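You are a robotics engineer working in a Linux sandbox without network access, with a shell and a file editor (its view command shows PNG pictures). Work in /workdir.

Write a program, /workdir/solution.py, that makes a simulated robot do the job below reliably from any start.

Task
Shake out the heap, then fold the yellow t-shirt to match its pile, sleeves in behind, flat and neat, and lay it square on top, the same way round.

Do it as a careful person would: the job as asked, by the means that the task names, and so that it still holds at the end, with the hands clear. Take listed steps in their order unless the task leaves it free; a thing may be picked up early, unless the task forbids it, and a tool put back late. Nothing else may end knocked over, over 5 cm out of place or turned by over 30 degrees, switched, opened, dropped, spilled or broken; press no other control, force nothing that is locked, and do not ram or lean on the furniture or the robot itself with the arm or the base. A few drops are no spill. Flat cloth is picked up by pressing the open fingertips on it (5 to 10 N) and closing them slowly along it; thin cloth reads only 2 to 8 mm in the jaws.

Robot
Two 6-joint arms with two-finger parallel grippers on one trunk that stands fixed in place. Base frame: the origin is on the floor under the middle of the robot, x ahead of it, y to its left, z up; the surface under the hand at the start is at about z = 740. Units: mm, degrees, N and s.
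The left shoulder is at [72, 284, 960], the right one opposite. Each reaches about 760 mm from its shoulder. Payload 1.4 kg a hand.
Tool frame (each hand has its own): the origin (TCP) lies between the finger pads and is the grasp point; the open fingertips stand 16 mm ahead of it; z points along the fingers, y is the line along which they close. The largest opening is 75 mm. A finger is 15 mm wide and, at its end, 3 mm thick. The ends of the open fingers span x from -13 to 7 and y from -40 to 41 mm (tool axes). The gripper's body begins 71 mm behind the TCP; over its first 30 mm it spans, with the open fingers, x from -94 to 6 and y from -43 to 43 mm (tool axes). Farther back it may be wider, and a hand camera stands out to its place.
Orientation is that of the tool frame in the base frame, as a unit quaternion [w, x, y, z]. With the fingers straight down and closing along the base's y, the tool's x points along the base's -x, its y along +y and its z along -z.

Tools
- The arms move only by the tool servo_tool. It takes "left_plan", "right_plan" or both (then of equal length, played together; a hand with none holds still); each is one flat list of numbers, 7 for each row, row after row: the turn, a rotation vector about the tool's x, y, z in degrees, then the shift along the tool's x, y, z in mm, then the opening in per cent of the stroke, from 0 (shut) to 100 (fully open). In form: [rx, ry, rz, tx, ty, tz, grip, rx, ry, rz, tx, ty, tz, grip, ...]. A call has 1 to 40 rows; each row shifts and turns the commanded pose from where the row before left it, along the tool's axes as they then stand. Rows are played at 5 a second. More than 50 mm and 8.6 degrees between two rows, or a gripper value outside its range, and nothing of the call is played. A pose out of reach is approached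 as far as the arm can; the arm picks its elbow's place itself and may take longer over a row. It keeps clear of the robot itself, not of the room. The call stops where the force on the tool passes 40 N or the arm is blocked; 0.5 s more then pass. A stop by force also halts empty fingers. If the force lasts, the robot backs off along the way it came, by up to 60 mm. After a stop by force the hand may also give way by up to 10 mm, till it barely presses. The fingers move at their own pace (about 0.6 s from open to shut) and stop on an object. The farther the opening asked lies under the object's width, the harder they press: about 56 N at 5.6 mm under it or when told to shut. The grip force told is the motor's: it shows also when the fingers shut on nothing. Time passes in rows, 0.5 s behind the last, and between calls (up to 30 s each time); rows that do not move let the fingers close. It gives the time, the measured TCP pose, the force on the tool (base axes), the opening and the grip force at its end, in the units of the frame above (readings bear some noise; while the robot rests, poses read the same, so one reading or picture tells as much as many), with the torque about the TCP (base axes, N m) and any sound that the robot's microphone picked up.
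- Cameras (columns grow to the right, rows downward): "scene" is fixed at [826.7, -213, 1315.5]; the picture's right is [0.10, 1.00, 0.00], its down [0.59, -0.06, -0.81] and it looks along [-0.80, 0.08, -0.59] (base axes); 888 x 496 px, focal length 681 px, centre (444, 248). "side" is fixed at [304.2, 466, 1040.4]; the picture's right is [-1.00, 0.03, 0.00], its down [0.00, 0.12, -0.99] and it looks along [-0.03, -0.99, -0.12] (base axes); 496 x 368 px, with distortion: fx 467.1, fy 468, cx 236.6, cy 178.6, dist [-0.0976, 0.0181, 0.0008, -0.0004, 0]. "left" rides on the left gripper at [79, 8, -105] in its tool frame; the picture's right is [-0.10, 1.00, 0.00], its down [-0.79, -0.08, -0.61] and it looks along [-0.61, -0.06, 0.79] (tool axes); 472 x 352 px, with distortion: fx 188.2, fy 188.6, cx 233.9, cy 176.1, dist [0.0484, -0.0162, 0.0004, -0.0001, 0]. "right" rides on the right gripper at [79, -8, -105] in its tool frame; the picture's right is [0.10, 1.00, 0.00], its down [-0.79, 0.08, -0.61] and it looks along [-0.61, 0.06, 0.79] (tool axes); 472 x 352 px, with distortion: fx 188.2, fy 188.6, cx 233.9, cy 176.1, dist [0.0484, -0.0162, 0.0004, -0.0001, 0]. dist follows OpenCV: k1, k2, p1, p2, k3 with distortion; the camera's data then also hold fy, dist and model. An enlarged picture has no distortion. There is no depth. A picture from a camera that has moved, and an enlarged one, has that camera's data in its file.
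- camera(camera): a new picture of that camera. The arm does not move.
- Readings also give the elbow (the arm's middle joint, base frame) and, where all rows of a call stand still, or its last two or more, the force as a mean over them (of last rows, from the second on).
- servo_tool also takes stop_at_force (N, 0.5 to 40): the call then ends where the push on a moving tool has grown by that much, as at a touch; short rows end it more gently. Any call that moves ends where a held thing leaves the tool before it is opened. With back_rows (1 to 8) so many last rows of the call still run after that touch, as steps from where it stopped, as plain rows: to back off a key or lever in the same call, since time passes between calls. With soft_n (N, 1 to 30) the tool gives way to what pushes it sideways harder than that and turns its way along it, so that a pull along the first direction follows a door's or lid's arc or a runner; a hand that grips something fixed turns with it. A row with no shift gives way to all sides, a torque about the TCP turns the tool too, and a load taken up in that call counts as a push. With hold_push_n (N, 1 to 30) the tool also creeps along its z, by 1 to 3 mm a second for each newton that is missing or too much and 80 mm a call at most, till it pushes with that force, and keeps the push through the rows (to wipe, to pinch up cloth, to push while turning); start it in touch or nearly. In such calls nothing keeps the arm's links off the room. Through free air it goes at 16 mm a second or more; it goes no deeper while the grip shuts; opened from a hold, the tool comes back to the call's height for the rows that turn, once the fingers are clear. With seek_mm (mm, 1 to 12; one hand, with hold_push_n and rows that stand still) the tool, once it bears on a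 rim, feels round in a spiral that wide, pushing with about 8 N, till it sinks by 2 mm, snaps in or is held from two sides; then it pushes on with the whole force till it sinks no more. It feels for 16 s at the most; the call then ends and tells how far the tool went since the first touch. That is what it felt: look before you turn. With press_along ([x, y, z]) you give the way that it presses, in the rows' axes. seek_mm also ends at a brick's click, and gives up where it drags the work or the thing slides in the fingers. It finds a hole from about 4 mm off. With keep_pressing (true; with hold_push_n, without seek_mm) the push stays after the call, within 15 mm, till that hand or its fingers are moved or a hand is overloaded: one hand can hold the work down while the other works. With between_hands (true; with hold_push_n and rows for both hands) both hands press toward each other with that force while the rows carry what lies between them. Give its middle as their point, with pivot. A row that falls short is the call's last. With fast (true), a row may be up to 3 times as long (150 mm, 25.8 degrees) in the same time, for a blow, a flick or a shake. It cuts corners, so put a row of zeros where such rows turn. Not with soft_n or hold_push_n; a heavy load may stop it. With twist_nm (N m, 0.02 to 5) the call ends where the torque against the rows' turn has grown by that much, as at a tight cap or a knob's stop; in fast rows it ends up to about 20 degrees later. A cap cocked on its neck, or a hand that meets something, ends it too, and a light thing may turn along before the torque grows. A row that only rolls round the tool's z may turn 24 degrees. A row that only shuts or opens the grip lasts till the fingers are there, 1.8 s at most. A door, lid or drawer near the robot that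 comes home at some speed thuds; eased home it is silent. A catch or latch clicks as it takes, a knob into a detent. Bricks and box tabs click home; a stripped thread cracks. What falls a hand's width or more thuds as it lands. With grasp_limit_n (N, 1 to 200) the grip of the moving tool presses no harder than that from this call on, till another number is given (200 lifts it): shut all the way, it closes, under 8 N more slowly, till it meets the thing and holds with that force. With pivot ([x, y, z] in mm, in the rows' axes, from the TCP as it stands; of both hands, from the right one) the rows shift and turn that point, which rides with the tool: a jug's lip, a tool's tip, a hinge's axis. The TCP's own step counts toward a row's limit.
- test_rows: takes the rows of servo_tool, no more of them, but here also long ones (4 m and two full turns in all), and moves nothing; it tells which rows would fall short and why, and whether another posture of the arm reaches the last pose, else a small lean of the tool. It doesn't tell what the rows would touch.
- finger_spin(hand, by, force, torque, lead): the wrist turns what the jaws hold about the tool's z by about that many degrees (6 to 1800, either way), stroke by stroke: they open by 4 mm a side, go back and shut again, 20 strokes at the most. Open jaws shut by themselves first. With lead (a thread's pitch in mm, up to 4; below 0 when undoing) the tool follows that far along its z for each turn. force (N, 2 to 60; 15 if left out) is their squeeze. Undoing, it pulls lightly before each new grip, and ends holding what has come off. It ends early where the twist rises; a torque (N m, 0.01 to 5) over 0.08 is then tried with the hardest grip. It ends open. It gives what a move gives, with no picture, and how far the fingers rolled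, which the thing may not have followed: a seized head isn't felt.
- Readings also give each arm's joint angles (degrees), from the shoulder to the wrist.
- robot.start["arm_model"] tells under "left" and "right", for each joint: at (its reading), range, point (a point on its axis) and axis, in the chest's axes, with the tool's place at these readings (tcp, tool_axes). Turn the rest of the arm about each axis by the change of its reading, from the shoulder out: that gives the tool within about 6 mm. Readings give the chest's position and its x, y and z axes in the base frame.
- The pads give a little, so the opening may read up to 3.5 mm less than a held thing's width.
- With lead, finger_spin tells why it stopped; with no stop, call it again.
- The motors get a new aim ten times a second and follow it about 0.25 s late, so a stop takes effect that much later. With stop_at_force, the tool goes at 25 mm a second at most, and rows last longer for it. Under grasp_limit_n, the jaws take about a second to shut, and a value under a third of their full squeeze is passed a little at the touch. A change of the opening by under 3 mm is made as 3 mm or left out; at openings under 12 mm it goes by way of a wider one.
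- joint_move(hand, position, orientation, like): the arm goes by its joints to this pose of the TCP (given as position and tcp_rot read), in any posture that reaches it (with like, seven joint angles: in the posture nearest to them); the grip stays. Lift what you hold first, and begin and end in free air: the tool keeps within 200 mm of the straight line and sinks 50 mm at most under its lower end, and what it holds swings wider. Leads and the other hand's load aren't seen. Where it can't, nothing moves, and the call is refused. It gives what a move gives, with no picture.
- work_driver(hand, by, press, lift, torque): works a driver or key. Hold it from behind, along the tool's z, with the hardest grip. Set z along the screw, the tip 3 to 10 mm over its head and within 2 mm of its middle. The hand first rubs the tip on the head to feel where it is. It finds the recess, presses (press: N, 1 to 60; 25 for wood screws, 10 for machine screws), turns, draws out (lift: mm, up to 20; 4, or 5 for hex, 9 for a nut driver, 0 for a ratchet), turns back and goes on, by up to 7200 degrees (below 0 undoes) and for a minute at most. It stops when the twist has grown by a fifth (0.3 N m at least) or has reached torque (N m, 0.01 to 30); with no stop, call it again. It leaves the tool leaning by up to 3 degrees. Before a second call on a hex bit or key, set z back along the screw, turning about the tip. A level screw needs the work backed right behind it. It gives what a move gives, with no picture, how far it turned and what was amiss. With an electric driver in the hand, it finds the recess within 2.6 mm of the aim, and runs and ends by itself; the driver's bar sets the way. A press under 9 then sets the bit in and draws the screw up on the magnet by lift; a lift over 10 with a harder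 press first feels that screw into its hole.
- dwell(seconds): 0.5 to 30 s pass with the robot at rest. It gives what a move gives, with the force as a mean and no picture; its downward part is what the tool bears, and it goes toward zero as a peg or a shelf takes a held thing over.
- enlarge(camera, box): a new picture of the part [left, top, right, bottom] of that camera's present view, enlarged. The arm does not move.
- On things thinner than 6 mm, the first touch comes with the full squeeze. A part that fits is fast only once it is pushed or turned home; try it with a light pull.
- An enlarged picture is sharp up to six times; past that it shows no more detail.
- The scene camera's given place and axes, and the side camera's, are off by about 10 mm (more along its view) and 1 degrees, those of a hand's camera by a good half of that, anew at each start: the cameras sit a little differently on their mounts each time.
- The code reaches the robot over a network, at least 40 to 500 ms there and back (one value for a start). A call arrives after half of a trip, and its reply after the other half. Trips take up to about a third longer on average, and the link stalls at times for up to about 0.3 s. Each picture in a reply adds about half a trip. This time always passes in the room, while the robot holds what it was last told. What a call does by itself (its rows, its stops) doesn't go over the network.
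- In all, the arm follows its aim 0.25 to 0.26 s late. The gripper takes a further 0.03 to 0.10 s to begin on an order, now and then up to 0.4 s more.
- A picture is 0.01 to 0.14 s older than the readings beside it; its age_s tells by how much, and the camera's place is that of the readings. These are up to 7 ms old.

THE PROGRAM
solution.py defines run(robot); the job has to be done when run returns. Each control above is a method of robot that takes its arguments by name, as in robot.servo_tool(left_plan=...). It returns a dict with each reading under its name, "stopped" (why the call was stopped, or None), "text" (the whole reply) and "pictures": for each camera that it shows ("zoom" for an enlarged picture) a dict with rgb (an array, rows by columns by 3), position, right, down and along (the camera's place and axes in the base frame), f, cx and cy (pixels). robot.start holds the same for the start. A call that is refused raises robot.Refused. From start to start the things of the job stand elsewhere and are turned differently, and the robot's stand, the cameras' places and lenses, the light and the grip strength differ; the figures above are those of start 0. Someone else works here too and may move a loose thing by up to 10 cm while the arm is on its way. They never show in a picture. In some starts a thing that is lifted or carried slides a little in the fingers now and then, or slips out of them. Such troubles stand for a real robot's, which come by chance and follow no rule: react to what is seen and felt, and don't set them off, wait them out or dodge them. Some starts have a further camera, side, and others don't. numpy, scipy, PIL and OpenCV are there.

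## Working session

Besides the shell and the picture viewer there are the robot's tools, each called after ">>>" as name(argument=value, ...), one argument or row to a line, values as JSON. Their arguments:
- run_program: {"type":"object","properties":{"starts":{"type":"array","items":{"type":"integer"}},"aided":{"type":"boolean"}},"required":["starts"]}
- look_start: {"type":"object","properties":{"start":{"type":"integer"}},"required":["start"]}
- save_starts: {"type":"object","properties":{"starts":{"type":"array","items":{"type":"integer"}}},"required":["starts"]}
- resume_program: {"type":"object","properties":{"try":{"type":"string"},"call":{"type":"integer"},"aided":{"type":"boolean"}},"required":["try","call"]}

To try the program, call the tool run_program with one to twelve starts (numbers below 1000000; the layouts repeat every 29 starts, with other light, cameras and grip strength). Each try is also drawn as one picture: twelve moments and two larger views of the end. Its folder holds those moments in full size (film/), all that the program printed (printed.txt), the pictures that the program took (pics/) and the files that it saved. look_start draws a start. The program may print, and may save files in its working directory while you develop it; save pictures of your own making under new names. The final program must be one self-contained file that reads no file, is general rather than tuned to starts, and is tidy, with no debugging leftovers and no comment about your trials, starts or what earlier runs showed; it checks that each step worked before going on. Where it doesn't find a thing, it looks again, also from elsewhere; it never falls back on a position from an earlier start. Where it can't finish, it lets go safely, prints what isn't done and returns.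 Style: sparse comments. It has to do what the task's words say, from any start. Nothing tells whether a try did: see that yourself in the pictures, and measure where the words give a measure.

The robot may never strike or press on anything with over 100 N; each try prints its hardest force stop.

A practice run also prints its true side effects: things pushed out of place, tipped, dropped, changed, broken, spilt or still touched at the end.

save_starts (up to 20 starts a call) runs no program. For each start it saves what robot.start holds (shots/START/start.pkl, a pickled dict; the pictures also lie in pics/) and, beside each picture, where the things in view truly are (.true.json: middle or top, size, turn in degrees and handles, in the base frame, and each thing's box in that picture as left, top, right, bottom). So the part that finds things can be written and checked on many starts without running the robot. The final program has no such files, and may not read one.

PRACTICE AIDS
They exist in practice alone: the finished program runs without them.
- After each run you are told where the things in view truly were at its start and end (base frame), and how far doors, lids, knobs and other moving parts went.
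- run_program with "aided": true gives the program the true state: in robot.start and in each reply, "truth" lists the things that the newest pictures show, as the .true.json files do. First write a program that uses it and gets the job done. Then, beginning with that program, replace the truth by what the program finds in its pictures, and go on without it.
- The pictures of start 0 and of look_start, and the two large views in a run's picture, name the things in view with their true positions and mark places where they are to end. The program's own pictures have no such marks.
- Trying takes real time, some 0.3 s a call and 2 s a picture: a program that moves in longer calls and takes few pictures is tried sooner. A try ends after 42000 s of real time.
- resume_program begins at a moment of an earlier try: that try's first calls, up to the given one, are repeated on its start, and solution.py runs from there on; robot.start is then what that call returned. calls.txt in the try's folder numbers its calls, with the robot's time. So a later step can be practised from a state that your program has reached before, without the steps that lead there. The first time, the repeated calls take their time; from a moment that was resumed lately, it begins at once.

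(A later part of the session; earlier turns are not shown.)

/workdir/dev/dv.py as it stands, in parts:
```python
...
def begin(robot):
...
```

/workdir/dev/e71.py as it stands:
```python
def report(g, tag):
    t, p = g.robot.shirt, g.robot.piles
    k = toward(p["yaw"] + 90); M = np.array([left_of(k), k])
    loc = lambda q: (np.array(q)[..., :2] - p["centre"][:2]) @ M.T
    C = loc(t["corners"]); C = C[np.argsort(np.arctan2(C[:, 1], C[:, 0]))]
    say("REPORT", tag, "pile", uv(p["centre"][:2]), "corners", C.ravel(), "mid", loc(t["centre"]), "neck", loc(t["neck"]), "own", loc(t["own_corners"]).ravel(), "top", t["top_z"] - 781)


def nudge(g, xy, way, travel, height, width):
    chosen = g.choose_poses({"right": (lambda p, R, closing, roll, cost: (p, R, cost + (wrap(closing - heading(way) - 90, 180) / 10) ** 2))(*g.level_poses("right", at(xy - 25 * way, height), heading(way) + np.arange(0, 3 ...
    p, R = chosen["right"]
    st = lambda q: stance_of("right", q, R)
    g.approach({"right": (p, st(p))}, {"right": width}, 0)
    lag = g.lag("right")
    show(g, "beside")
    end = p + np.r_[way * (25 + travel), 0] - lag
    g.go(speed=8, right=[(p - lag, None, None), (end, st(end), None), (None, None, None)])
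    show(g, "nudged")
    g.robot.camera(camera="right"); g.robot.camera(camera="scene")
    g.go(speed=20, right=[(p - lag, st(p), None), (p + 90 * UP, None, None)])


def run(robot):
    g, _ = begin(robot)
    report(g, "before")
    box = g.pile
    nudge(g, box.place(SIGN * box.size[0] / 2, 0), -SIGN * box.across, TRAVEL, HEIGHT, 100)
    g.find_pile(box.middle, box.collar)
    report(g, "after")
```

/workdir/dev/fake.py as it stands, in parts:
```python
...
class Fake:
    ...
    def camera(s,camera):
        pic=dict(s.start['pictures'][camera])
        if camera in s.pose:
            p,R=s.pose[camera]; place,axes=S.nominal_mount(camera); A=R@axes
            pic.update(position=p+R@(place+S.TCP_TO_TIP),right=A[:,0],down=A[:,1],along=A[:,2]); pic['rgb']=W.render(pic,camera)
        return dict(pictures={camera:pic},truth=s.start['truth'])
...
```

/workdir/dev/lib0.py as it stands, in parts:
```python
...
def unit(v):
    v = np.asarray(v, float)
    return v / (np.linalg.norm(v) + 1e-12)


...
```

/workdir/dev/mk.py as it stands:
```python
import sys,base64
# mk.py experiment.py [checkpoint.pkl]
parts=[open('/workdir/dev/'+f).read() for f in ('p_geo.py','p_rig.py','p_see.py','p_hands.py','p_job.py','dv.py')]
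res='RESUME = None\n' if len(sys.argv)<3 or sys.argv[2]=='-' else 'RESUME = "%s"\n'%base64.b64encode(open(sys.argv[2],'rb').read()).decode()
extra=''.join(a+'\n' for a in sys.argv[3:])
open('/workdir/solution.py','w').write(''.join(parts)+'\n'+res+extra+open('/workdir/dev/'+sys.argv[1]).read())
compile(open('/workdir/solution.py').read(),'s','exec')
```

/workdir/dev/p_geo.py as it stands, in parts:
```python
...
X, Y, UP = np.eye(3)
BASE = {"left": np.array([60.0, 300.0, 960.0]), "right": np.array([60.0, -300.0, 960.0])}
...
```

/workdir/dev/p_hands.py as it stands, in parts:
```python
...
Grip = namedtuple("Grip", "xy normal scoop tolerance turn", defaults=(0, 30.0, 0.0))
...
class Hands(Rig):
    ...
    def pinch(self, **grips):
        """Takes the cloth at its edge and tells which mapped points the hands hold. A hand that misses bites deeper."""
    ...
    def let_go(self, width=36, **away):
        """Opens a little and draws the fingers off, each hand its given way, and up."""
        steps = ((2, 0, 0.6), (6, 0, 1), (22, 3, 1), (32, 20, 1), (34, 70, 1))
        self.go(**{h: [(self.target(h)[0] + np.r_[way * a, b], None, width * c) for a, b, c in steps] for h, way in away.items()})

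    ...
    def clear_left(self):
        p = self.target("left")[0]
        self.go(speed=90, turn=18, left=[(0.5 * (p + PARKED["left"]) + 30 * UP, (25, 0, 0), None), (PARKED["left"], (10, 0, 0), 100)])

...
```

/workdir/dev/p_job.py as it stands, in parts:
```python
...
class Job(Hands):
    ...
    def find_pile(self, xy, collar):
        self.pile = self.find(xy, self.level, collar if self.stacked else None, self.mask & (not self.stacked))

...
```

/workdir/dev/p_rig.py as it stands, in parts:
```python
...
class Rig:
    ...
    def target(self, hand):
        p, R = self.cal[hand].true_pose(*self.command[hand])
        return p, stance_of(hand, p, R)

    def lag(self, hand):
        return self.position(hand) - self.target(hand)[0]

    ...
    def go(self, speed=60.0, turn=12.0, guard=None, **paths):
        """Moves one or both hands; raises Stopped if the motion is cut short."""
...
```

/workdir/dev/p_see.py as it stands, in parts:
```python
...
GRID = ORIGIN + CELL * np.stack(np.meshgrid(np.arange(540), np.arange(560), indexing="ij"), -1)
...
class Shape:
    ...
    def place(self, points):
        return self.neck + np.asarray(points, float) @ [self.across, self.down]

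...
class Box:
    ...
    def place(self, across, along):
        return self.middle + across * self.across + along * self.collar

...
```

View /workdir/v/a.jpg

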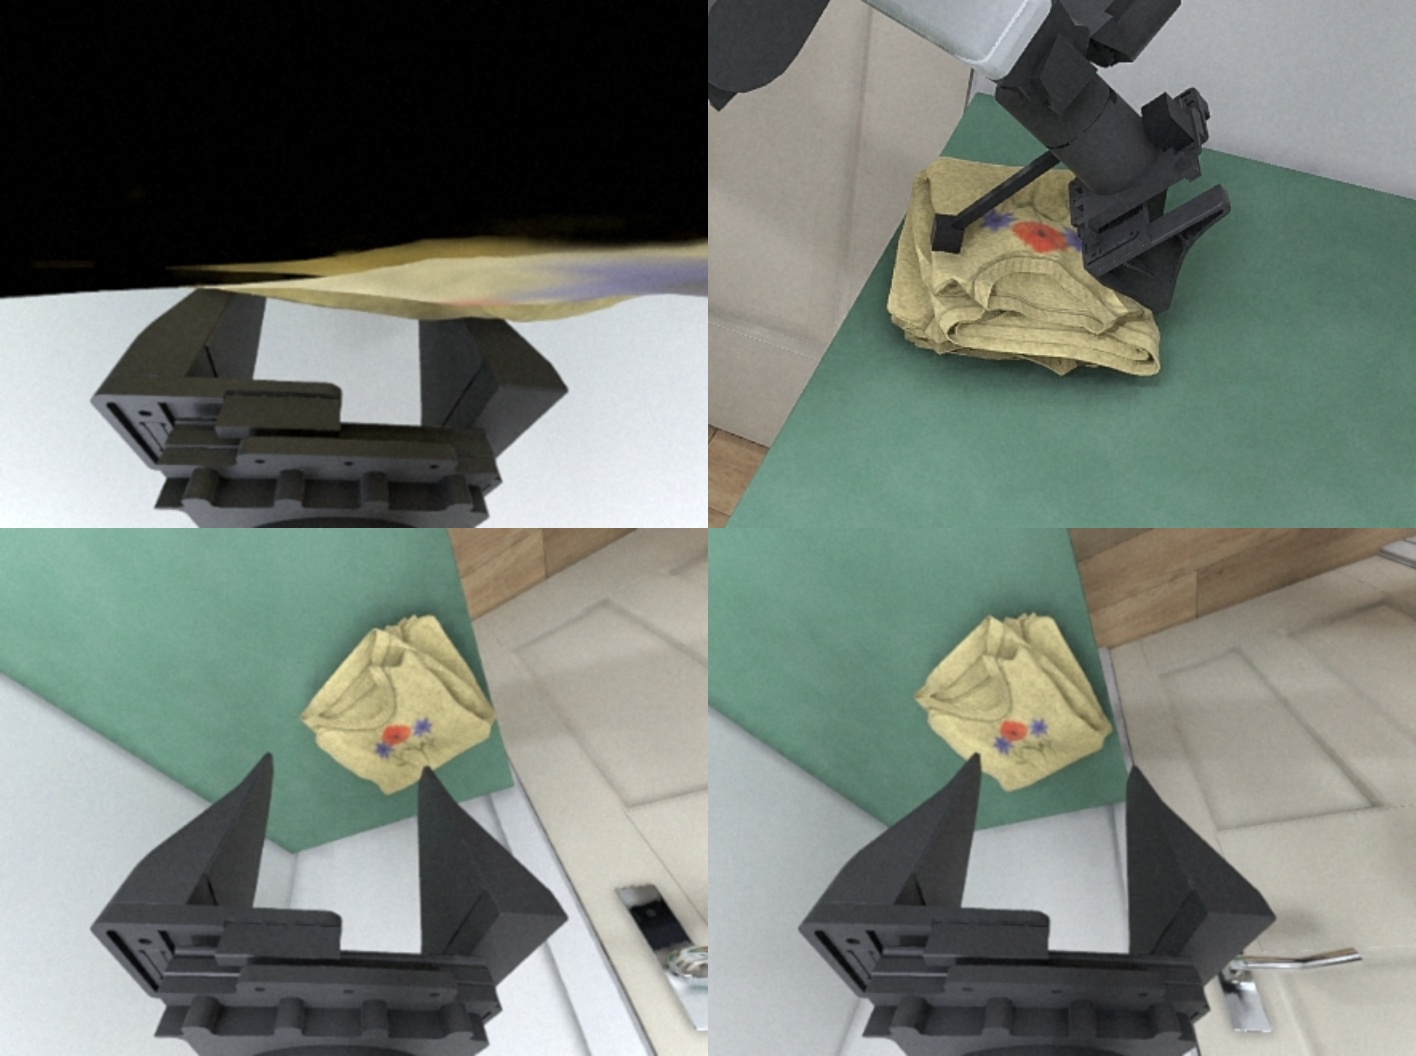

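```bash
cd /workdir/dev && grep -B12 -A4 "held at \[" ../runs/077_start77/log.txt | cut -c1-140; python3 - <<'E'
import cv2,numpy as np,glob
rows=[]
for s in (77,53,78):
    fs=sorted(glob.glob('/workdir/runs/077_start%d/pics/*.png'%s)); k=max(i for i,f in enumerate(fs) if 'scene' in f)
    rows.append(np.hstack([cv2.imread(f) if 'scene' not in f else cv2.resize(cv2.imread(f)[40:392,288:888],(600,352)) for f in fs[k-2:k+1]]))
cv2.imwrite('/workdir/v/a.jpg',np.vstack(rows))
E
```

```text
== find #291 t=379 real 2299 top 783.0 open 0.29 (305, 523, 165) (313, 530, 168)
    box [311. 520.] theta 165 [161. 179.] fill 0.96
== find #295 t=383 real 2303 top 783.0 open 0.29 (305, 523, 165) (313, 530, 168)
    box [ 66. 515.] theta 180 [191. 195.] fill 0.93
    aim left [-1.  1.] 0.97 [0. 2. 3.]
    aim right [-1. 13.] 0.97 [ 1. -1.  7.]
pressed  #299 t=388.3 l uv [150. 457. 755.] err [-3. 25. 33.] F [-1. -0.  5.] open 40.1 st [ 36.   4. -19.]
pressed  #299 t=388.3 r uv [146. 599. 749.] err [ 3.  0. 21.] F [2. 1. 8.] open 35.9 st [-5.  5. 52.]
closed   #300 t=389.7 l uv [130. 461. 756.] err [-2. 27. 37.] F [-0.  0.  6.] open 8.6 st [ 36.   4. -19.]
closed   #300 t=389.7 r uv [138. 598. 749.] err [11.  2. 24.] F [ 1. -0.  7.] open 7.8 st [-5.  5. 52.]
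pinched  #301 t=391.0 l uv [134. 450. 766.] err [1. 3. 7.] F [-0. -2.  1.] open 4.2 st [ 36.   4. -19.]
pinched  #301 t=391.0 r uv [133. 597. 758.] err [ 3. -3.  1.] F [-1. -1. -0.] open 4.2 st [-5.  5. 52.]
    held at [-72. -69.] [ 74. -68.]
laid     #302 t=395.3 l uv [358. 437. 810.] err [-7.  5. 11.] F [-0.  1.  1.] open 4.0 st [ 42.  -0. -14.]
laid     #302 t=395.3 r uv [398. 586. 803.] err [-4.  3.  4.] F [-2. -1.  1.] open 4.0 st [38.  9. 55.]
== find #309 t=402 real 2659 top 819.0 open 0.3 (305, 523, 165) (313, 530, 168)
    box [309. 537.] theta 163 [200. 191.] fill 0.93
```

View /workdir/v/a.jpg

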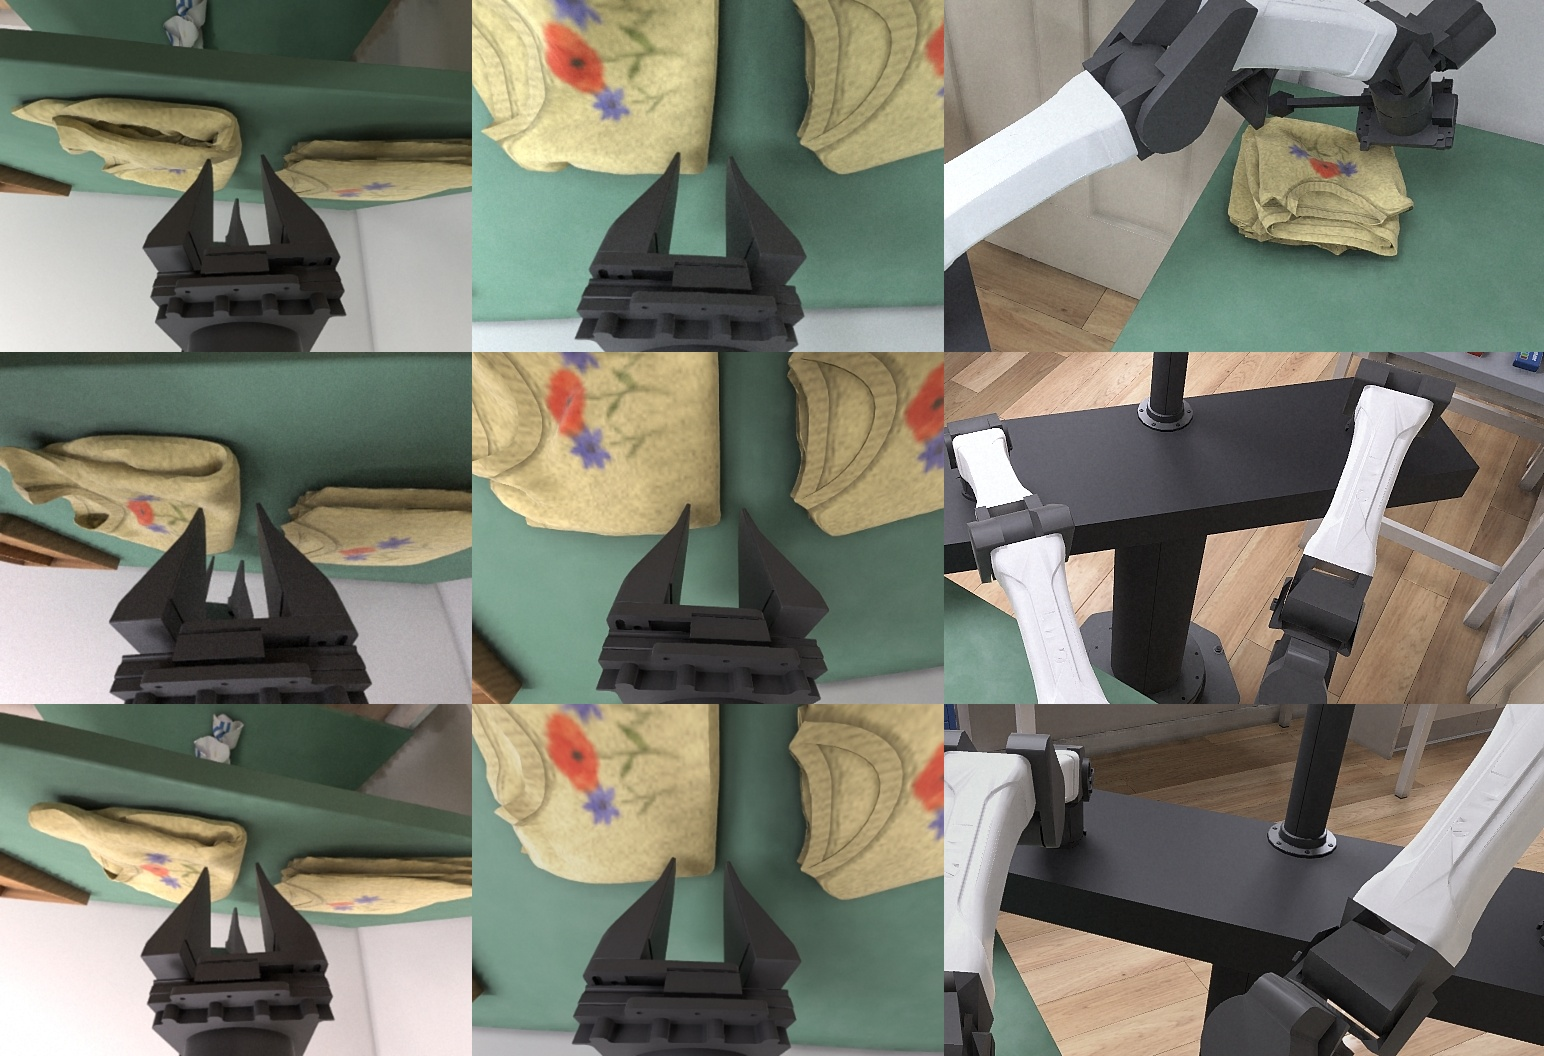

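```bash
cd /workdir/dev && python3 - <<'E'
s=open('e71.py').read()
s=s[:s.index('def nudge')]+'''
def run(robot):
    g, _ = begin(robot)
    report(g, "before")
    pack = g.pile
    old = g.level_poses
    g.level_poses = lambda hand, p, closings: old(hand, p + 40 * UP, closings)
    def aim(hand, p, height):
        g.shift[hand] = np.zeros(2)
        return p - g.lag(hand) * [1, 1, 0]
    g.aim = aim
    g.mask, g.cloth = pack.mask, GRID[pack.mask]
    error = ERROR * pack.across
    near = pack.across * np.sign(pack.across @ -g.into)
    out = {"left": near, "right": -near}
    held = g.pinch(**{h: Grip(pack.place(0, -68) - 0.7 * error + 60 * out[h], -pack.collar, 0, 40) for h in BASE})
    g.robot.camera(camera="scene"); report(g, "pinched")
    start = {h: g.target(h)[0] for h in BASE}
    g.go(speed=20, **{h: [(start[h] + np.r_[-k * error + back * pack.collar, z], None, None) for k, back, z in ((0, 4, 30), (1.8, 8, 45), (1, 3, 25), (1, 0, 3))] for h in BASE})
    g.robot.camera(camera="scene"); report(g, "moved")
    g.let_go(**{h: unit(0.4 * out[h] - pack.collar) for h in BASE})
    g.clear_left()
    g.find_pile(pack.middle, pack.collar)
    g.robot.camera(camera="scene")
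    report(g, "after")
'''
open('e72.py','w').write(s)
E
python3 mk.py e72.py ../runs/077_start77/c309.pkl ERROR=17 && echo ok
```

```text
ok
```

>>> resume_program(
  try="077_start77",
  call=309,
  aided=true,
)

```text
start 77: the program ran to its end; ended at 425 s after 18 calls; force stops 0; side effects: tee pile was pushed out of place; picture: runs/079_start77/film.png
truly, at the start (base frame, mm): yellow t-shirt middle [365.0, -349.0, 773.0], its own corners (two of the hem, then the upper outer ends) [[290.0, -295.0, 750.0], [330.0, -369.0, 741.0], [375.0, -452.0, 745.0], [397.0, -259.0, 741.0]], the middle of its top edge [453.0, -380.0, 745.0], 21% lying open; door middle [440.0, 440.0, 999.0], turned to 0.0 degrees (shut 0.0, open 100.0); steel pot middle [163.0, -573.0, 768.0], turned 135.0 degrees; door lever middle [644.0, 236.0, 1021.0], turned to -0.0 degrees (shut 0.0, open 40.0)
truly, at the end (base frame, mm): yellow t-shirt middle [599.0, -156.0, 792.0], its own corners (two of the hem, then the upper outer ends) [[596.0, -247.0, 789.0], [546.0, -216.0, 795.0], [563.0, -185.0, 788.0], [582.0, -165.0, 785.0]], the middle of its top edge [560.0, -225.0, 792.0], 30% lying open; door middle [440.0, 440.0, 999.0], turned to 0.0 degrees (shut 0.0, open 100.0); folded yellow t-shirt middle [585.0, -154.0, 770.0], turned 150.0 degrees; folded yellow t-shirt middle [596.0, -153.0, 750.0], turned 147.0 degrees; door lever middle [644.0, 236.0, 1021.0], turned to -0.0 degrees (shut 0.0, open 40.0)
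truly, parts that move: door turns from 0 (shut) to 100 (open) degrees: 0 at the start, 0 to 0 on the way, 0 at the end; door lever turns from 0 (shut) to 40 (open) degrees: -0 at the start, -0 to -0 on the way, -0 at the end
```

```bash
cd /workdir/dev; ls; ls ../runs | tail -20; grep -n "REPORT\|FAILED\|GAVE\|END" ../runs/079_start77/log.txt | head -30; cat e72.py; wc -l p_*.py
```

```text
M10.pkl
M13.pkl
M19.pkl
M21.pkl
M27.pkl
M28.pkl
MM10.pkl
MM13.pkl
MM19.pkl
MM21.pkl
MM27.pkl
MM28.pkl
X10.pkl
X19.pkl
X21.pkl
ab.py
all.sh
ba.py
ba2.py
beamhf.pkl
chg.py
draws.py
drift.py
dv.py
e1.py
e10.py
e11.py
e12.py
e14.py
e15.py
e16.py
e17.py
e2.py
e21.py
e22.py
e23.py
e24.py
e25.py
e26.py
e28.py
e29.py
e3.py
e31.py
e32.py
e33.py
e34.py
e35.py
e37.py
e38.py
e39.py
e4.py
e40.py
e41.py
e42.py
e43.py
e45.py
e46.py
e47.py
e48.py
e5.py
e50.py
e51.py
e52.py
e60.py
e61.py
e62.py
e63.py
e64.py
e65.py
e66.py
e67.py
e68.py
e69.py
e70.py
e71.py
e72.py
ed.py
fake.py
fakeviews.json
gate.py
graze.py
judge.py
kin.py
last.py
lays.py
lays2.py
ld.py
lib0.py
mcache.pkl
mk.py
mkstates.py
mo.py
newcal.pkl
old
orient.py
p_geo.py
p_hands.py
p_job.py
p_rig.py
p_see.py
pics.py
piles.pkl
place.py
place2.npy
place2.py
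place3.py
probe.pkl
pst.py
pushes.py
rp.py
sc.py
seq.py
sh.py
shear.py
shear2.py
sn.py
st.py
stage.py
states.pkl
t.py
t_ap.py
t_arm.py
t_b19.py
t_beam.py
t_beam2.py
t_beam3.py
t_beam4.py
t_bench.py
t_c53.py
t_c54.py
t_c55.py
t_c56.py
t_cal.py
t_cal2.py
t_cl.py
t_col.py
t_fit.py
t_gap.py
t_gap2.py
t_guard.py
t_half.py
t_insp.py
t_lay.py
t_lv.py
t_meas.py
t_newcal.py
t_pair.py
t_pile.py
t_push.py
t_push2.py
t_red.py
t_red2.py
t_reg.py
t_reg2.py
t_seg.py
t_st.py
t_st2.py
t_strip.py
t_tips.py
t_to.py
t_tri.py
t_tri2.py
t_tri3.py
t_tri4.py
t_view.py
t_w.py
t_wedge.py
t_x.py
tp.py
two.py
vis.py
x1.py
076_start43
076_start46
076_start47
076_start49
076_start55
076_start57
077_start51
077_start52
077_start53
077_start54
077_start56
077_start58
077_start59
077_start74
077_start75
077_start77
077_start78
077_start79
078_start77
079_start77
1:REPORT before pile [305. 523.] corners [-76. -72. 109. -91. 103.  96. -43. 107.] mid [22. -6.] neck [34. 74.] own [53. 74.  5. 73.  2. 39.  3. 11.] top 38.0
11:REPORT pinched pile [305. 523.] corners [-73. -71. 106. -90. 104.  96. -42. 106.] mid [22. -6.] neck [27. 71.] own [56. 74.  5. 73.  2. 37.  4. 11.] top 33.0
12:REPORT moved pile [305. 523.] corners [-85. -67.  97. -88. 104.  95. -44. 107.] mid [14. -4.] neck [16. 75.] own [56. 75. -0. 74. -3. 37.  3. 11.] top 37.0
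15:REPORT after pile [305. 523.] corners [-78. -79.  97. -90. 104.  95. -44. 107.] mid [13. -5.] neck [14. 74.] own [56. 75. -3. 73. -4. 38.  3. 11.] top 37.0


def report(g, tag):
    t, p = g.robot.shirt, g.robot.piles
    k = toward(p["yaw"] + 90); M = np.array([left_of(k), k])
    loc = lambda q: (np.array(q)[..., :2] - p["centre"][:2]) @ M.T
    C = loc(t["corners"]); C = C[np.argsort(np.arctan2(C[:, 1], C[:, 0]))]
    say("REPORT", tag, "pile", uv(p["centre"][:2]), "corners", C.ravel(), "mid", loc(t["centre"]), "neck", loc(t["neck"]), "own", loc(t["own_corners"]).ravel(), "top", t["top_z"] - 781)



def run(robot):
    g, _ = begin(robot)
    report(g, "before")
    pack = g.pile
    old = g.level_poses
    g.level_poses = lambda hand, p, closings: old(hand, p + 40 * UP, closings)
    def aim(hand, p, height):
        g.shift[hand] = np.zeros(2)
        return p - g.lag(hand) * [1, 1, 0]
    g.aim = aim
    g.mask, g.cloth = pack.mask, GRID[pack.mask]
    error = ERROR * pack.across
    near = pack.across * np.sign(pack.across @ -g.into)
    out = {"left": near, "right": -near}
    held = g.pinch(**{h: Grip(pack.place(0, -68) - 0.7 * error + 60 * out[h], -pack.collar, 0, 40) for h in BASE})
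    g.robot.camera(camera="scene"); report(g, "pinched")
    start = {h: g.target(h)[0] for h in BASE}
    g.go(speed=20, **{h: [(start[h] + np.r_[-k * error + back * pack.collar, z], None, None) for k, back, z in ((0, 4, 30), (1.8, 8, 45), (1, 3, 25), (1, 0, 3))] for h in BASE})
    g.robot.camera(camera="scene"); report(g, "moved")
    g.let_go(**{h: unit(0.4 * out[h] - pack.collar) for h in BASE})
    g.clear_left()
    g.find_pile(pack.middle, pack.collar)
    g.robot.camera(camera="scene")
    report(g, "after")
  289 p_geo.py
  314 p_hands.py
  506 p_job.py
  222 p_rig.py
  296 p_see.py
 1627 total
```

```bash
cd /workdir/dev; cat p_job.py | sed -n 1,420p
```

```text
# ---------------------------------------------------------------- pushing a stack

GYRATION = 77.0
BALANCE = np.array([-10, 8, 0, -8])


def as_complex(xy):
    return xy[0] + 1j * xy[1]


def as_point(z):
    return np.stack([np.real(z), np.imag(z)], -1)


def pushed(middle, collar, size, side, lever, travel):
    """A stack pushed on one side, lever mm left of where it balances: its middle and collar, and the finger's place and way (all complex)."""
    turn = -travel * lever / GYRATION ** 2
    facing = collar * 1j ** side
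    middle = middle + travel * np.sinc(turn / 2 / np.pi) * facing * np.exp(1j * (turn / 2 - lever / 370))
    facing = facing * np.exp(1j * turn)
    return middle, collar * np.exp(1j * turn), middle + facing * (1j * (lever + BALANCE[side]) - 8 - size[1 - side % 2] / 2), facing


def best_push(pile, goal, mm, degrees, margin):
    """The first of at most two pushes that bring the pile nearest to goal, or None if it is near enough."""
    pushes = np.array(list(itertools.product(range(4), range(-54, 55, 9), range(30, 230, 15)))).T

    def miss(middle, collar):
        return (abs(middle - as_complex(goal.middle)) / mm) ** 2 + (np.angle(collar / as_complex(goal.collar), deg=True) / degrees) ** 2

    def outcomes(*place):
        cost = 0.7 + (pushes[2] / 250) ** 2
        for share in (0, 0.5, 1):
            middle, collar, finger, facing = pushed(*place, pile.size, *pushes[:2], share * pushes[2])
            out = finger - as_complex(BASE["right"])
            askew = abs(np.angle(facing / out, deg=True)) > np.interp(abs(out), [560, 700], [100, 45])
            cost = cost + 1e4 * (askew | (abs(out) > 718) | (share * sample(margin, as_point(middle)) < share * 58))
        return middle, collar, cost

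    now = as_complex(pile.middle), as_complex(pile.collar)
    middle, collar, cost = outcomes(*now)
    allowed = np.nonzero(cost < 1e4)[0]
    *later, more = outcomes(middle[allowed, None], collar[allowed, None])
    totals = cost[allowed] + np.minimum(miss(middle, collar)[allowed], (more + miss(*later)).min(1))
    return pushes[:, allowed[totals.argmin()]] if len(allowed) and totals.min() < miss(*now) else None


# ---------------------------------------------------------------- the job

WIDTH, OVER, PLUMP = 164.0, 17.0, (16.0, -4.0)


class Job(Hands):
    home, stacked, chance = None, False, np.random.default_rng(0)

    def spot(self, along, inset):
        return self.along * along + self.into * (self.edge + inset)

    def learn_bench(self):
        views = self.calibrate()
        self.note("views", "cal", views)
        top, raised = TopView(views), TopView(views, 30)
        surface = pieces(grown(grown(top.surely_table, -4), 4))[0]
        self.front = front_edge(surface)
        self.into, self.along, self.edge = self.front[:2], left_of(self.front[:2]), self.front[2]
        self.margin = -distances(inside(cv2.convexHull(outline(surface).astype(np.float32))[:, 0]))
        found = [m for m in pieces(raised.cloth, 9000) if (raised.yellow & m).sum() > 0.7 * m.sum()]
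        if len(found) < 2:
            raise Failed("the heap and the pile were not both found")
        pile = max(found, key=lambda m: Box(m, self.into).fill + (raised.blue & m).sum() * 1e-3)
        heap = next(m for m in found if m is not pile)
        self.mask, self.middle = heap, GRID[heap].mean(0)
        clutter = ~top.table & (top.quality > 0.2) & (GRID @ self.into > self.edge + 50) & (GRID @ self.along < self.middle @ self.along)
        self.clutter = grown(grown(clutter & ~grown(heap, 45), -6), 6)
        self.find_pile(GRID[pile].mean(0), None)
        self.home = self.pile

    def find(self, xy, height, collar, other):
        """Measures a folded stack near xy, looking again from elsewhere if it is not well in view."""
        for aside in (0, 0, 90, -180):
            xy = xy + aside * self.along
            try:
                views = self.inspect(xy)
                self.note("views", "find", views)
                box = measure(views, xy, height, collar, other)
            except Failed:
                continue
            self.note("box", box)
            cut_off = len(box.hidden) > 200
            if np.linalg.norm(box.middle - xy) < 70 and min(box.size) > 135 and not cut_off:
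                return box
            xy = box.middle + 30 * unit(box.hidden.mean(0) - box.middle) if cut_off else box.middle
        raise Failed("the folded shirts are not to be seen")

    def find_pack(self, xy, collar):
        return self.find(xy, 22, collar, self.pile.mask)

    def map_shirt(self):
        top = TopView(self.views, 4)
        found = pieces(top.cloth & ~grown(self.clutter, 10) & ~grown(self.pile.mask, 14), 9000)
        if found:
            self.mask = min(found, key=lambda m: np.linalg.norm(GRID[m] - self.middle, axis=1).min())
            self.middle, self.print_up = GRID[self.mask].mean(0), (top.red & self.mask).sum() > 40
            self.cloth = GRID[self.mask & (GRID @ self.into > self.edge + 6)]
        return bool(found)

    def look_at_shirt(self, xy=None):
        self.middle = self.middle if xy is None else xy
        for xy in (self.middle, self.spot(60, 150), self.spot(250, 200)):
            self.views = self.survey(xy)
            self.note("views", "shirt", self.views)
            if self.map_shirt():
                if self.mask.sum() * CELL ** 2 > 55000:
                    align(self.views, self.mask)
                    self.map_shirt()
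                return self.note("checkpoint")
        raise Failed("the shirt is not to be seen")

    def release(self):
        """Puts down what the hands hold and clears them."""
        held = [h for h in BASE if self.grip[h] < 5 and self.holding(h) and self.target(h)[0][2] > TABLE + 170]
        with suppress(Failed):
            if held:
                self.put_down(held)
        with suppress(Failed):
            self.go(**{h: [(None, None, 60, 2)] for h in BASE})
        for clear in (lambda: self.rise(*BASE), self.clear_left, lambda: self.park("right"), self.clear_left):
            with suppress(Failed):
                clear()

    def put_down(self, hands):
        self.take_line()
        for free in set(BASE) - set(hands):
            self.park(free)
            self.apart = 0
        rows = [self.line(self.spot(along, 140), height, self.into) for along, height in ((230, 470), (40, 170), (-30, 40))]
        self.go(speed=40, **{h: self.both(rows)[h] for h in hands})

    def attempt(self, step, *arguments):
        """Runs a step, and tells whether it went through; after a failure the hands are clear."""
        try:
            step(*arguments)
            return True
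        except Failed as failure:
            self.note("FAILED", failure)
            self.release()
            return False

    # -- the pile

    def find_pile(self, xy, collar):
        self.pile = self.find(xy, self.level, collar if self.stacked else None, self.mask & (not self.stacked))

    def draw_pile(self, goal, within):
        for _ in range(3):
            if np.linalg.norm(self.pile.middle - goal) < within:
                return
            self.attempt(self.draw, self.pile.middle, goal)
            self.find_pile(goal, self.pile.collar)

    def push_pile(self, goal, mm, degrees):
        for _ in range(6):
            push = best_push(self.pile, goal, mm, degrees, self.margin)
            if push is None:
                return
            place = as_complex(self.pile.middle), as_complex(self.pile.collar)
            middle, collar, finger, facing = (as_point(z) for z in pushed(*place, self.home.size, *push[:2], np.linspace(0, push[2], 8)))
            self.note("push", push, uv(middle[-1]), 45 - heading(collar[-1]))
            self.attempt(self.shunt, list(zip(finger, facing)), 26 if self.stacked else 13)
            self.find_pile(middle[self.reached], collar[round(0.75 * self.reached)])

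    def put_pile_back(self):
        self.note("checkpoint")
        self.push_pile(self.home.moved(self.home.middle + 12 * self.into, 0), 22, 14)
        self.note("checkpoint")
        self.draw_pile(self.home.middle, 45)
        if np.linalg.norm(self.pile.middle - self.home.middle) > 45 or abs(self.pile.turn_to(self.home)) > 27:
            raise Failed("the pile is not back in its place")

    def make_room(self):
        """Pushes the pile along the table, as far as it can be fetched from, if it stands where the shirt has to lie."""
        for shift in np.arange(350 - (GRID[self.pile.mask] @ self.along).min(), 35, -10):
            goal = self.pile.middle + shift * self.along
            if np.linalg.norm(goal - BASE["right"][:2]) < 730 and sample(self.margin, goal[None])[0] > 72:
                return self.push_pile(self.pile.moved(goal, 0), 26, 40)

    # -- shaking out

    def first_free(self, inset, width, room):
        """How far along the table a line across it keeps that much room to the other things."""
        for along in range(-140, 100, 10):
            if not sample(self.clutter, np.linspace(self.spot(along - room, inset), self.spot(along - room, inset + width), 40)).any():
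                return along
        raise Failed("there is no room for the shirt")

    def lane(self):
        """The way of the held edge as the shirt is drawn out: between the pile and the other things, and within reach."""
        wide = np.interp(self.apart, [300, 380], [0, 1])
        along, inset, angle, length = -95 + 25 * wide, 190 - np.clip(self.edge - 340, 10, 65) * wide, 14 - 11 * wide, HEM[1] - 68 * wide
        limit, across = (GRID[self.pile.mask] @ self.along).min() + 15, toward(heading(self.into) - angle)
        first = max(self.first_free(inset - 150, 380, 94), min(along, limit - length - 25))
        for along, depth, spare in itertools.product(np.arange(first, 90, 15), [inset, inset + 18, *np.arange(inset - 20, 120, -20)], (65, 25)):
            end, back = self.spot(along, depth), left_of(across)
            run = np.clip(limit - along, length + 25, length + spare)
            steps = (run, length + 50), (run - 12, length - 50), (length * 0.6, length * 0.42), (50, 28), (0, 6), (-10, 60)
            rows = [self.line(end + back * short, height, across) for short, height in steps]
            if all(lean_for("left", *row["left"][:2], self.front) is not None for row in rows[:-1]) and self.possible(**self.both(rows)):
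                self.note("lane", uv(end), run, self.apart)
                self.middle = end + back * length / 2
                return rows[:-1]
        raise Failed("there is no room to lay the shirt out")

    def lift(self, over, height):
        """Raises what both hands hold; a left hand that stands under the right arm first draws back."""
        self.take_line()
        left, right = (self.target(h)[0] for h in BASE)
        self.apart, shift = max(self.apart, 190), np.r_[(over - (left + right)[:2] / 2) * 0.3, 140]
        low, halfway = (self.line(over - shift[:2], z, unit(self.into + unit((right - left)[:2]))) for z in (70, 280))
        straight = {"left": (left + shift, None, None), "right": (right + shift, None, None)}
        ways = [self.both([first, halfway, self.line(over, height, self.into)]) for first in (straight, low)]
        self.go(speed=55, **max(ways, key=lambda way: min(22, self.room(**way))))

    def shake_and_lay(self, step):
        """Lifts what both hands hold, stretches and shakes it, and draws it out over the table, away from the pile."""
        over = self.spot(230, np.clip(555 - self.edge, 145, 200))
        self.lift(over, HEM[1] + 40)
        self.stretch(over, HEM[1] + 40, self.into, step)
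        self.note("hung", *BASE)
        if not self.holding(*BASE):
            raise Failed("the shirt slipped out of the fingers")
        self.go(speed=140, turn=20, **self.both([self.line(over, HEM[1] + z, self.into) for z in (120, 25, 120, 25, 50)]))
        rows = self.lane()
        self.go(speed=25, **self.both(rows[:1]))
        self.go(speed=42, **self.both(rows[1:]))
        self.note("laid", *BASE)

    def leave_shirt(self):
        across = unit((self.position("right") - self.position("left"))[:2])
        self.let_go(left=np.interp(self.apart, [310, 380], [-0.9, 0]) * unit(left_of(across) + 0.5 * across), right=-0.9 * left_of(across))
        self.clear_left()

    def take_ends(self, way, depth=23, forward=0.0):
        left, right = extreme(self.cloth, -way - forward * self.into, depth), extreme(self.cloth, way, depth)
        self.pinch(left=Grip(left, toward(radial("left", left) + 90), 0, 25), right=Grip(right, way, 0, 45, -40))

    def change_hands(self):
        """Swings the right hand's end of the laid shirt round the left hand's; then each hand takes what the other held."""
        pivot = self.spot(-30, 50)
        radius = min(self.apart - 25, (GRID[self.pile.mask] @ self.along).min() - 25)
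        arc = [at(pivot + radius * toward(heading(self.along) - angle), height) for angle, height in ((72, 60), (50, 110), (28, 90), (12, 40), (4, 8))]
        path = [(p, (10, 0, self.target("right")[1][2]), None) for p in arc]
        self.go(speed=30, left=[(at(pivot, 8), self.upright("left", pivot, self.closing("left")), None)], right=path[:1])
        self.let_go(left=-0.5 * self.into)
        self.clear_left()
        self.go(speed=35, right=path[1:])
        self.let_go(right=-0.5 * self.into)
        self.look_at_shirt(self.spot(140, 150))
        self.take_ends(-self.along, 34, 0.35)

    def open_heap(self, way, turn):
        """Shakes the shirt out by its two ends along way; with turn, once more with the ends in the other hands."""
        self.take_ends(way)
        self.shake_and_lay(50)
        if turn:
            self.change_hands()
            self.shake_and_lay(50)
        self.let_go(left=np.zeros(2), right=-0.4 * self.along)
        self.clear_left()

    def print_faces(self, way):
        red = np.vstack([v.on_plane(np.argwhere((classes(v)[..., 2] > 0.5) & v.clear)[:, ::-1], 25) for v in self.views]) - self.middle
        red = red[np.linalg.norm(red, axis=1) < 120]
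        return len(red) > 15 and np.median(red @ way) > 0

    def take_corners(self, down):
        """Takes the two corners at the end that down points to."""
        far = -left_of(down)
        end = self.cloth[self.cloth @ down > (self.cloth @ down).max() - 130]
        near = from_rim(self.mask, from_rim(self.mask, extreme(end, down - far, 60), -far, 31), down, 17)
        self.pinch(left=Grip(near, down - 0.2 * far), right=Grip(extreme(end, down + far, 28), down + 0.35 * far, 11, 25, -20))

    def take_tips(self):
        """Takes the likeliest pair of tips that the hands reach; a little chance keeps a poor choice from repeating."""
        pairs = sorted(tip_pairs(self.mask, self.along), key=lambda pair: pair[0] + 0.8 * self.chance.random())
        for (_, tips), slant in itertools.product(pairs[:2 if self.middle @ self.into > self.edge + 170 else 4], (1.0, 0.5)):
            left, right = sorted(tips, key=lambda tip: tip @ (self.into - slant * self.along))
            first, second = cap(self.cloth, left, 46), cap(self.cloth, right, 36)
            turn = np.clip(1.3 * wrap(heading(right - left) - heading(self.into)), -45, 80)
            with suppress(OutOfReach):
                return self.pinch(left=Grip(first, left - first, 0, 90), right=Grip(second, right - second, 11, 60, turn))
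        raise OutOfReach("no two tips of the shirt are within reach")

    def lay_again(self, shape):
        """Lifts a heap by its two ends, an open shirt by the end that hung lowest, and a tangled one by two of its tips."""
        hem_first = shape.down @ self.along > 0.8 and shape.misfit(POINTS[:, 1] > 230) < 5
        neck_first = shape.down @ self.along < -0.8 and shape.error < 10 and shape.share > 0.8
        try:
            if shape.share < 0.3:
                return self.open_heap(unit(self.into - self.along), not self.print_faces(-self.along))
            if neck_first and self.print_up:
                return self.open_heap(shape.across, True)
            if hem_first or neck_first:
                self.take_corners(shape.down if hem_first else self.along)
            else:
                self.take_tips()
        except OutOfReach:
            way = self.spot(150, 120) - self.middle
            return self.slide(self.middle, self.middle + unit(way) * np.clip(np.linalg.norm(way), 50, 150), heading(way) + 90, 0)
        self.shake_and_lay(20)
        self.leave_shirt()

    def flatten(self):
        """Lays the shirt out until it lies flat on its face, with its neck toward the pile."""
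        for tries in range(24):
            self.look_at_shirt()
            shape = fit_shirt(self.mask, heading(self.along))
            sleeves = min(self.half_width(shape, sign, 60, 170) for sign in (1, -1))
            self.note("fit", shape.misfit(PART != "sleeve"), sleeves, shape.misfit(POINTS[:, 1] > 230), shape.share, self.print_up, uv(shape.neck), uv(shape.down * 100), shape.error)
            flat = shape.misfit(PART != "sleeve") < 6.5 + tries / 8 and shape.share > 0.88 and sleeves > 165
            if flat and not self.print_up and shape.down @ self.along < -0.8:
                return shape
            self.attempt(self.lay_again, shape)
        raise Failed("the shirt could not be laid out flat")

    # -- folding

    def half_width(self, shape, sign, top, bottom):
        """How far the cloth reaches out on one side, between two levels below the neck."""
        across, down = (shape.local(GRID[self.mask]) * [sign, 1]).T
        return np.percentile([across[abs(down - level) < 5].max(initial=0) for level in range(top, bottom, 10)], 70)

    def fold_edge(self, shape, sign, xy, normal, line, arch, rise):
        """Takes the edge at xy and turns it over a line that far from the shirt's middle."""
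        self.note("edge", uv(xy), shape.local(xy), line)
        across, down = shape.local(self.pinch(right=Grip(xy, normal, 11, 35, -35))["right"]) * [sign, 1]
        self.note("held at", across, down)
        self.turn_over(sign * shape.across, shape.place((sign * (2 * line - across), down - rise)) + self.shift["right"], arch)

    def drag(self, shape, way, turn, lead):
        """Slides the shirt by a point ahead of its middle and so far to one side that it also turns; gives its new place."""
        self.note("drag", uv(way), turn)
        before, length = self.middle, np.linalg.norm(way)
        per_mm = np.degrees(length / (135 ** 2 + lead ** 2))
        lever = np.clip(turn / per_mm, -90, 90) * abs(unit(way) @ shape.across)
        start = before + unit(way) * lead - left_of(unit(way)) * lever
        spin = rot(UP, lever * per_mm)[:2, :2]
        self.attempt(self.slide, start, before + way + spin @ (start - before), heading(shape.down), lever * per_mm)
        self.look_at_shirt(before + way)
        return Shape(self.middle + spin @ (shape.neck - before), spin @ shape.down)

    def bring_to_front(self, shape, side):
        """Draws the shirt to the table's front edge, where both hands reach it; side is the one that still lies open."""
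        limit = (GRID[self.pile.mask] @ self.along).min()
        least = self.first_free(20, 200, 30) + HEM[1] / 2
        goal = self.spot(np.clip(limit - 225, least, max(least + 45, 115)), 108)
        for _ in range(2):
            way = goal - shape.place((0, HEM[1] / 2))
            if np.linalg.norm(way) > 30:
                shape = refit(self.drag(shape, way, 0.75 * wrap(heading(-self.along) - heading(shape.down) - 3), 70), self.mask, [side])
        return shape

    def fold_side(self, shape, sign, line, first):
        """Turns one side in: first the corner of the hem, then the sleeve, which takes the rest along."""
        corners = 0
        for _ in range(6):
            outward, local = sign * shape.across, shape.local(GRID[self.mask]) * [sign, 1]
            sleeve, skirt = (local[:, 0] > 135) & (local[:, 1] < 215), (local[:, 0] > 112) & (local[:, 1] > 320)
            overhang = self.edge + 14 - (GRID[self.mask][sleeve | skirt] @ self.into).min(initial=1e4)
            self.note("side", sign, sleeve.sum(), skirt.sum(), overhang, [self.half_width(shape, sign, a, a + 60) for a in (50, 140, 230, 320)], uv(shape.neck), uv(shape.down * 100))
            if overhang > 0:
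                shape = refit(self.drag(shape, (overhang + 18) * self.into, 0, 80), self.mask, [sign, -sign] if first else [sign])
                continue
            if skirt.sum() >= 40 and corners < 3:
                corner = extreme(GRID[self.mask][local[:, 1] > 280], outward + 0.8 * shape.down, 28)
                self.attempt(self.fold_edge, shape, sign, corner, unit(outward + 0.25 * shape.down), WIDTH / 2 - 1 - 7 * corners, 1.0, 18)
                corners += 1
            elif sleeve.sum() >= 60:
                normal = unit(outward - 0.17 * shape.down)
                self.attempt(self.fold_edge, shape, sign, extreme(GRID[self.mask][sleeve], normal, 28), normal, line, 0.8, 8)
            else:
                return shape
            self.look_at_shirt()
            shape = refit(shape, self.mask, [-sign]) if first else shape
        raise Failed("a side of the shirt would not stay folded")

    def fold_in_half(self, strip):
        """Takes the strip by its shoulders and turns the collar end over onto the hem end."""
        down, far = -strip.collar, strip.across * np.sign(strip.across @ self.into)
        levels = self.cloth @ down
        top, hem = np.percentile(levels, [0.2, 99])
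        shoulders, skirt = (np.percentile(self.cloth[abs(levels - level) < 20] @ far, [2, 98]) for level in (top + 60, hem - 60))
        left, right = (from_rim(self.mask, down * (top + 60) + far * side, -down, 13) for side in shoulders + [20, -15])
        held = self.pinch(left=Grip(left + 8 * down, -down, 0, 30, 30), right=Grip(right, -down, 18, 30, 30))
        pull = down * np.clip((self.spot(max(-5, self.first_free(20, 200, 30) + 80), 100) @ down - hem), -100, 0)
        aside = dict(zip(BASE, (skirt - shoulders).mean() + np.array([-7, 4])))
        goals = {h: xy + self.shift[h] + pull + down * (top + hem + OVER - 2 * xy @ down) + far * aside[h] for h, xy in held.items()}
        self.note("half", hem - top, shoulders, skirt, uv(pull), *[(round(xy @ down - top), round(xy @ far)) for xy in held.values()])
        self.turn_over_with_both(down, pull, goals)

    def fold_sides(self, shape):
        far = np.sign(shape.across @ self.into)
        shape = self.bring_to_front(self.fold_side(shape, -far, WIDTH / 2, True), far)
        shape = self.fold_side(shape, far, np.clip(WIDTH - self.half_width(shape, -far, 60, 200), 73, 91), False)
        self.note("box", Box(self.mask, -shape.down))
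        return shape

    def matches(self, pack):
        """Whether the folded shirt is square, as large as those on the pile, and shows its print in the middle."""
        centred = len(pack.red) > 80 and np.linalg.norm(pack.red.mean(0) - pack.middle) < 23
        self.note("pack", pack.fill, pack.size - self.home.size - PLUMP, len(pack.red), uv(pack.red.mean(0) - pack.middle))
        return centred and pack.fill > 0.9 and np.abs(pack.size - self.home.size - PLUMP).max() < 25

    def fold(self):
        """Folds the shirt, and begins anew while it does not match the pile."""
        for rounds_left in (3, 2, 1, 0):
            shape = self.flatten()
            with suppress(Failed):
                shape = self.fold_sides(shape)
```

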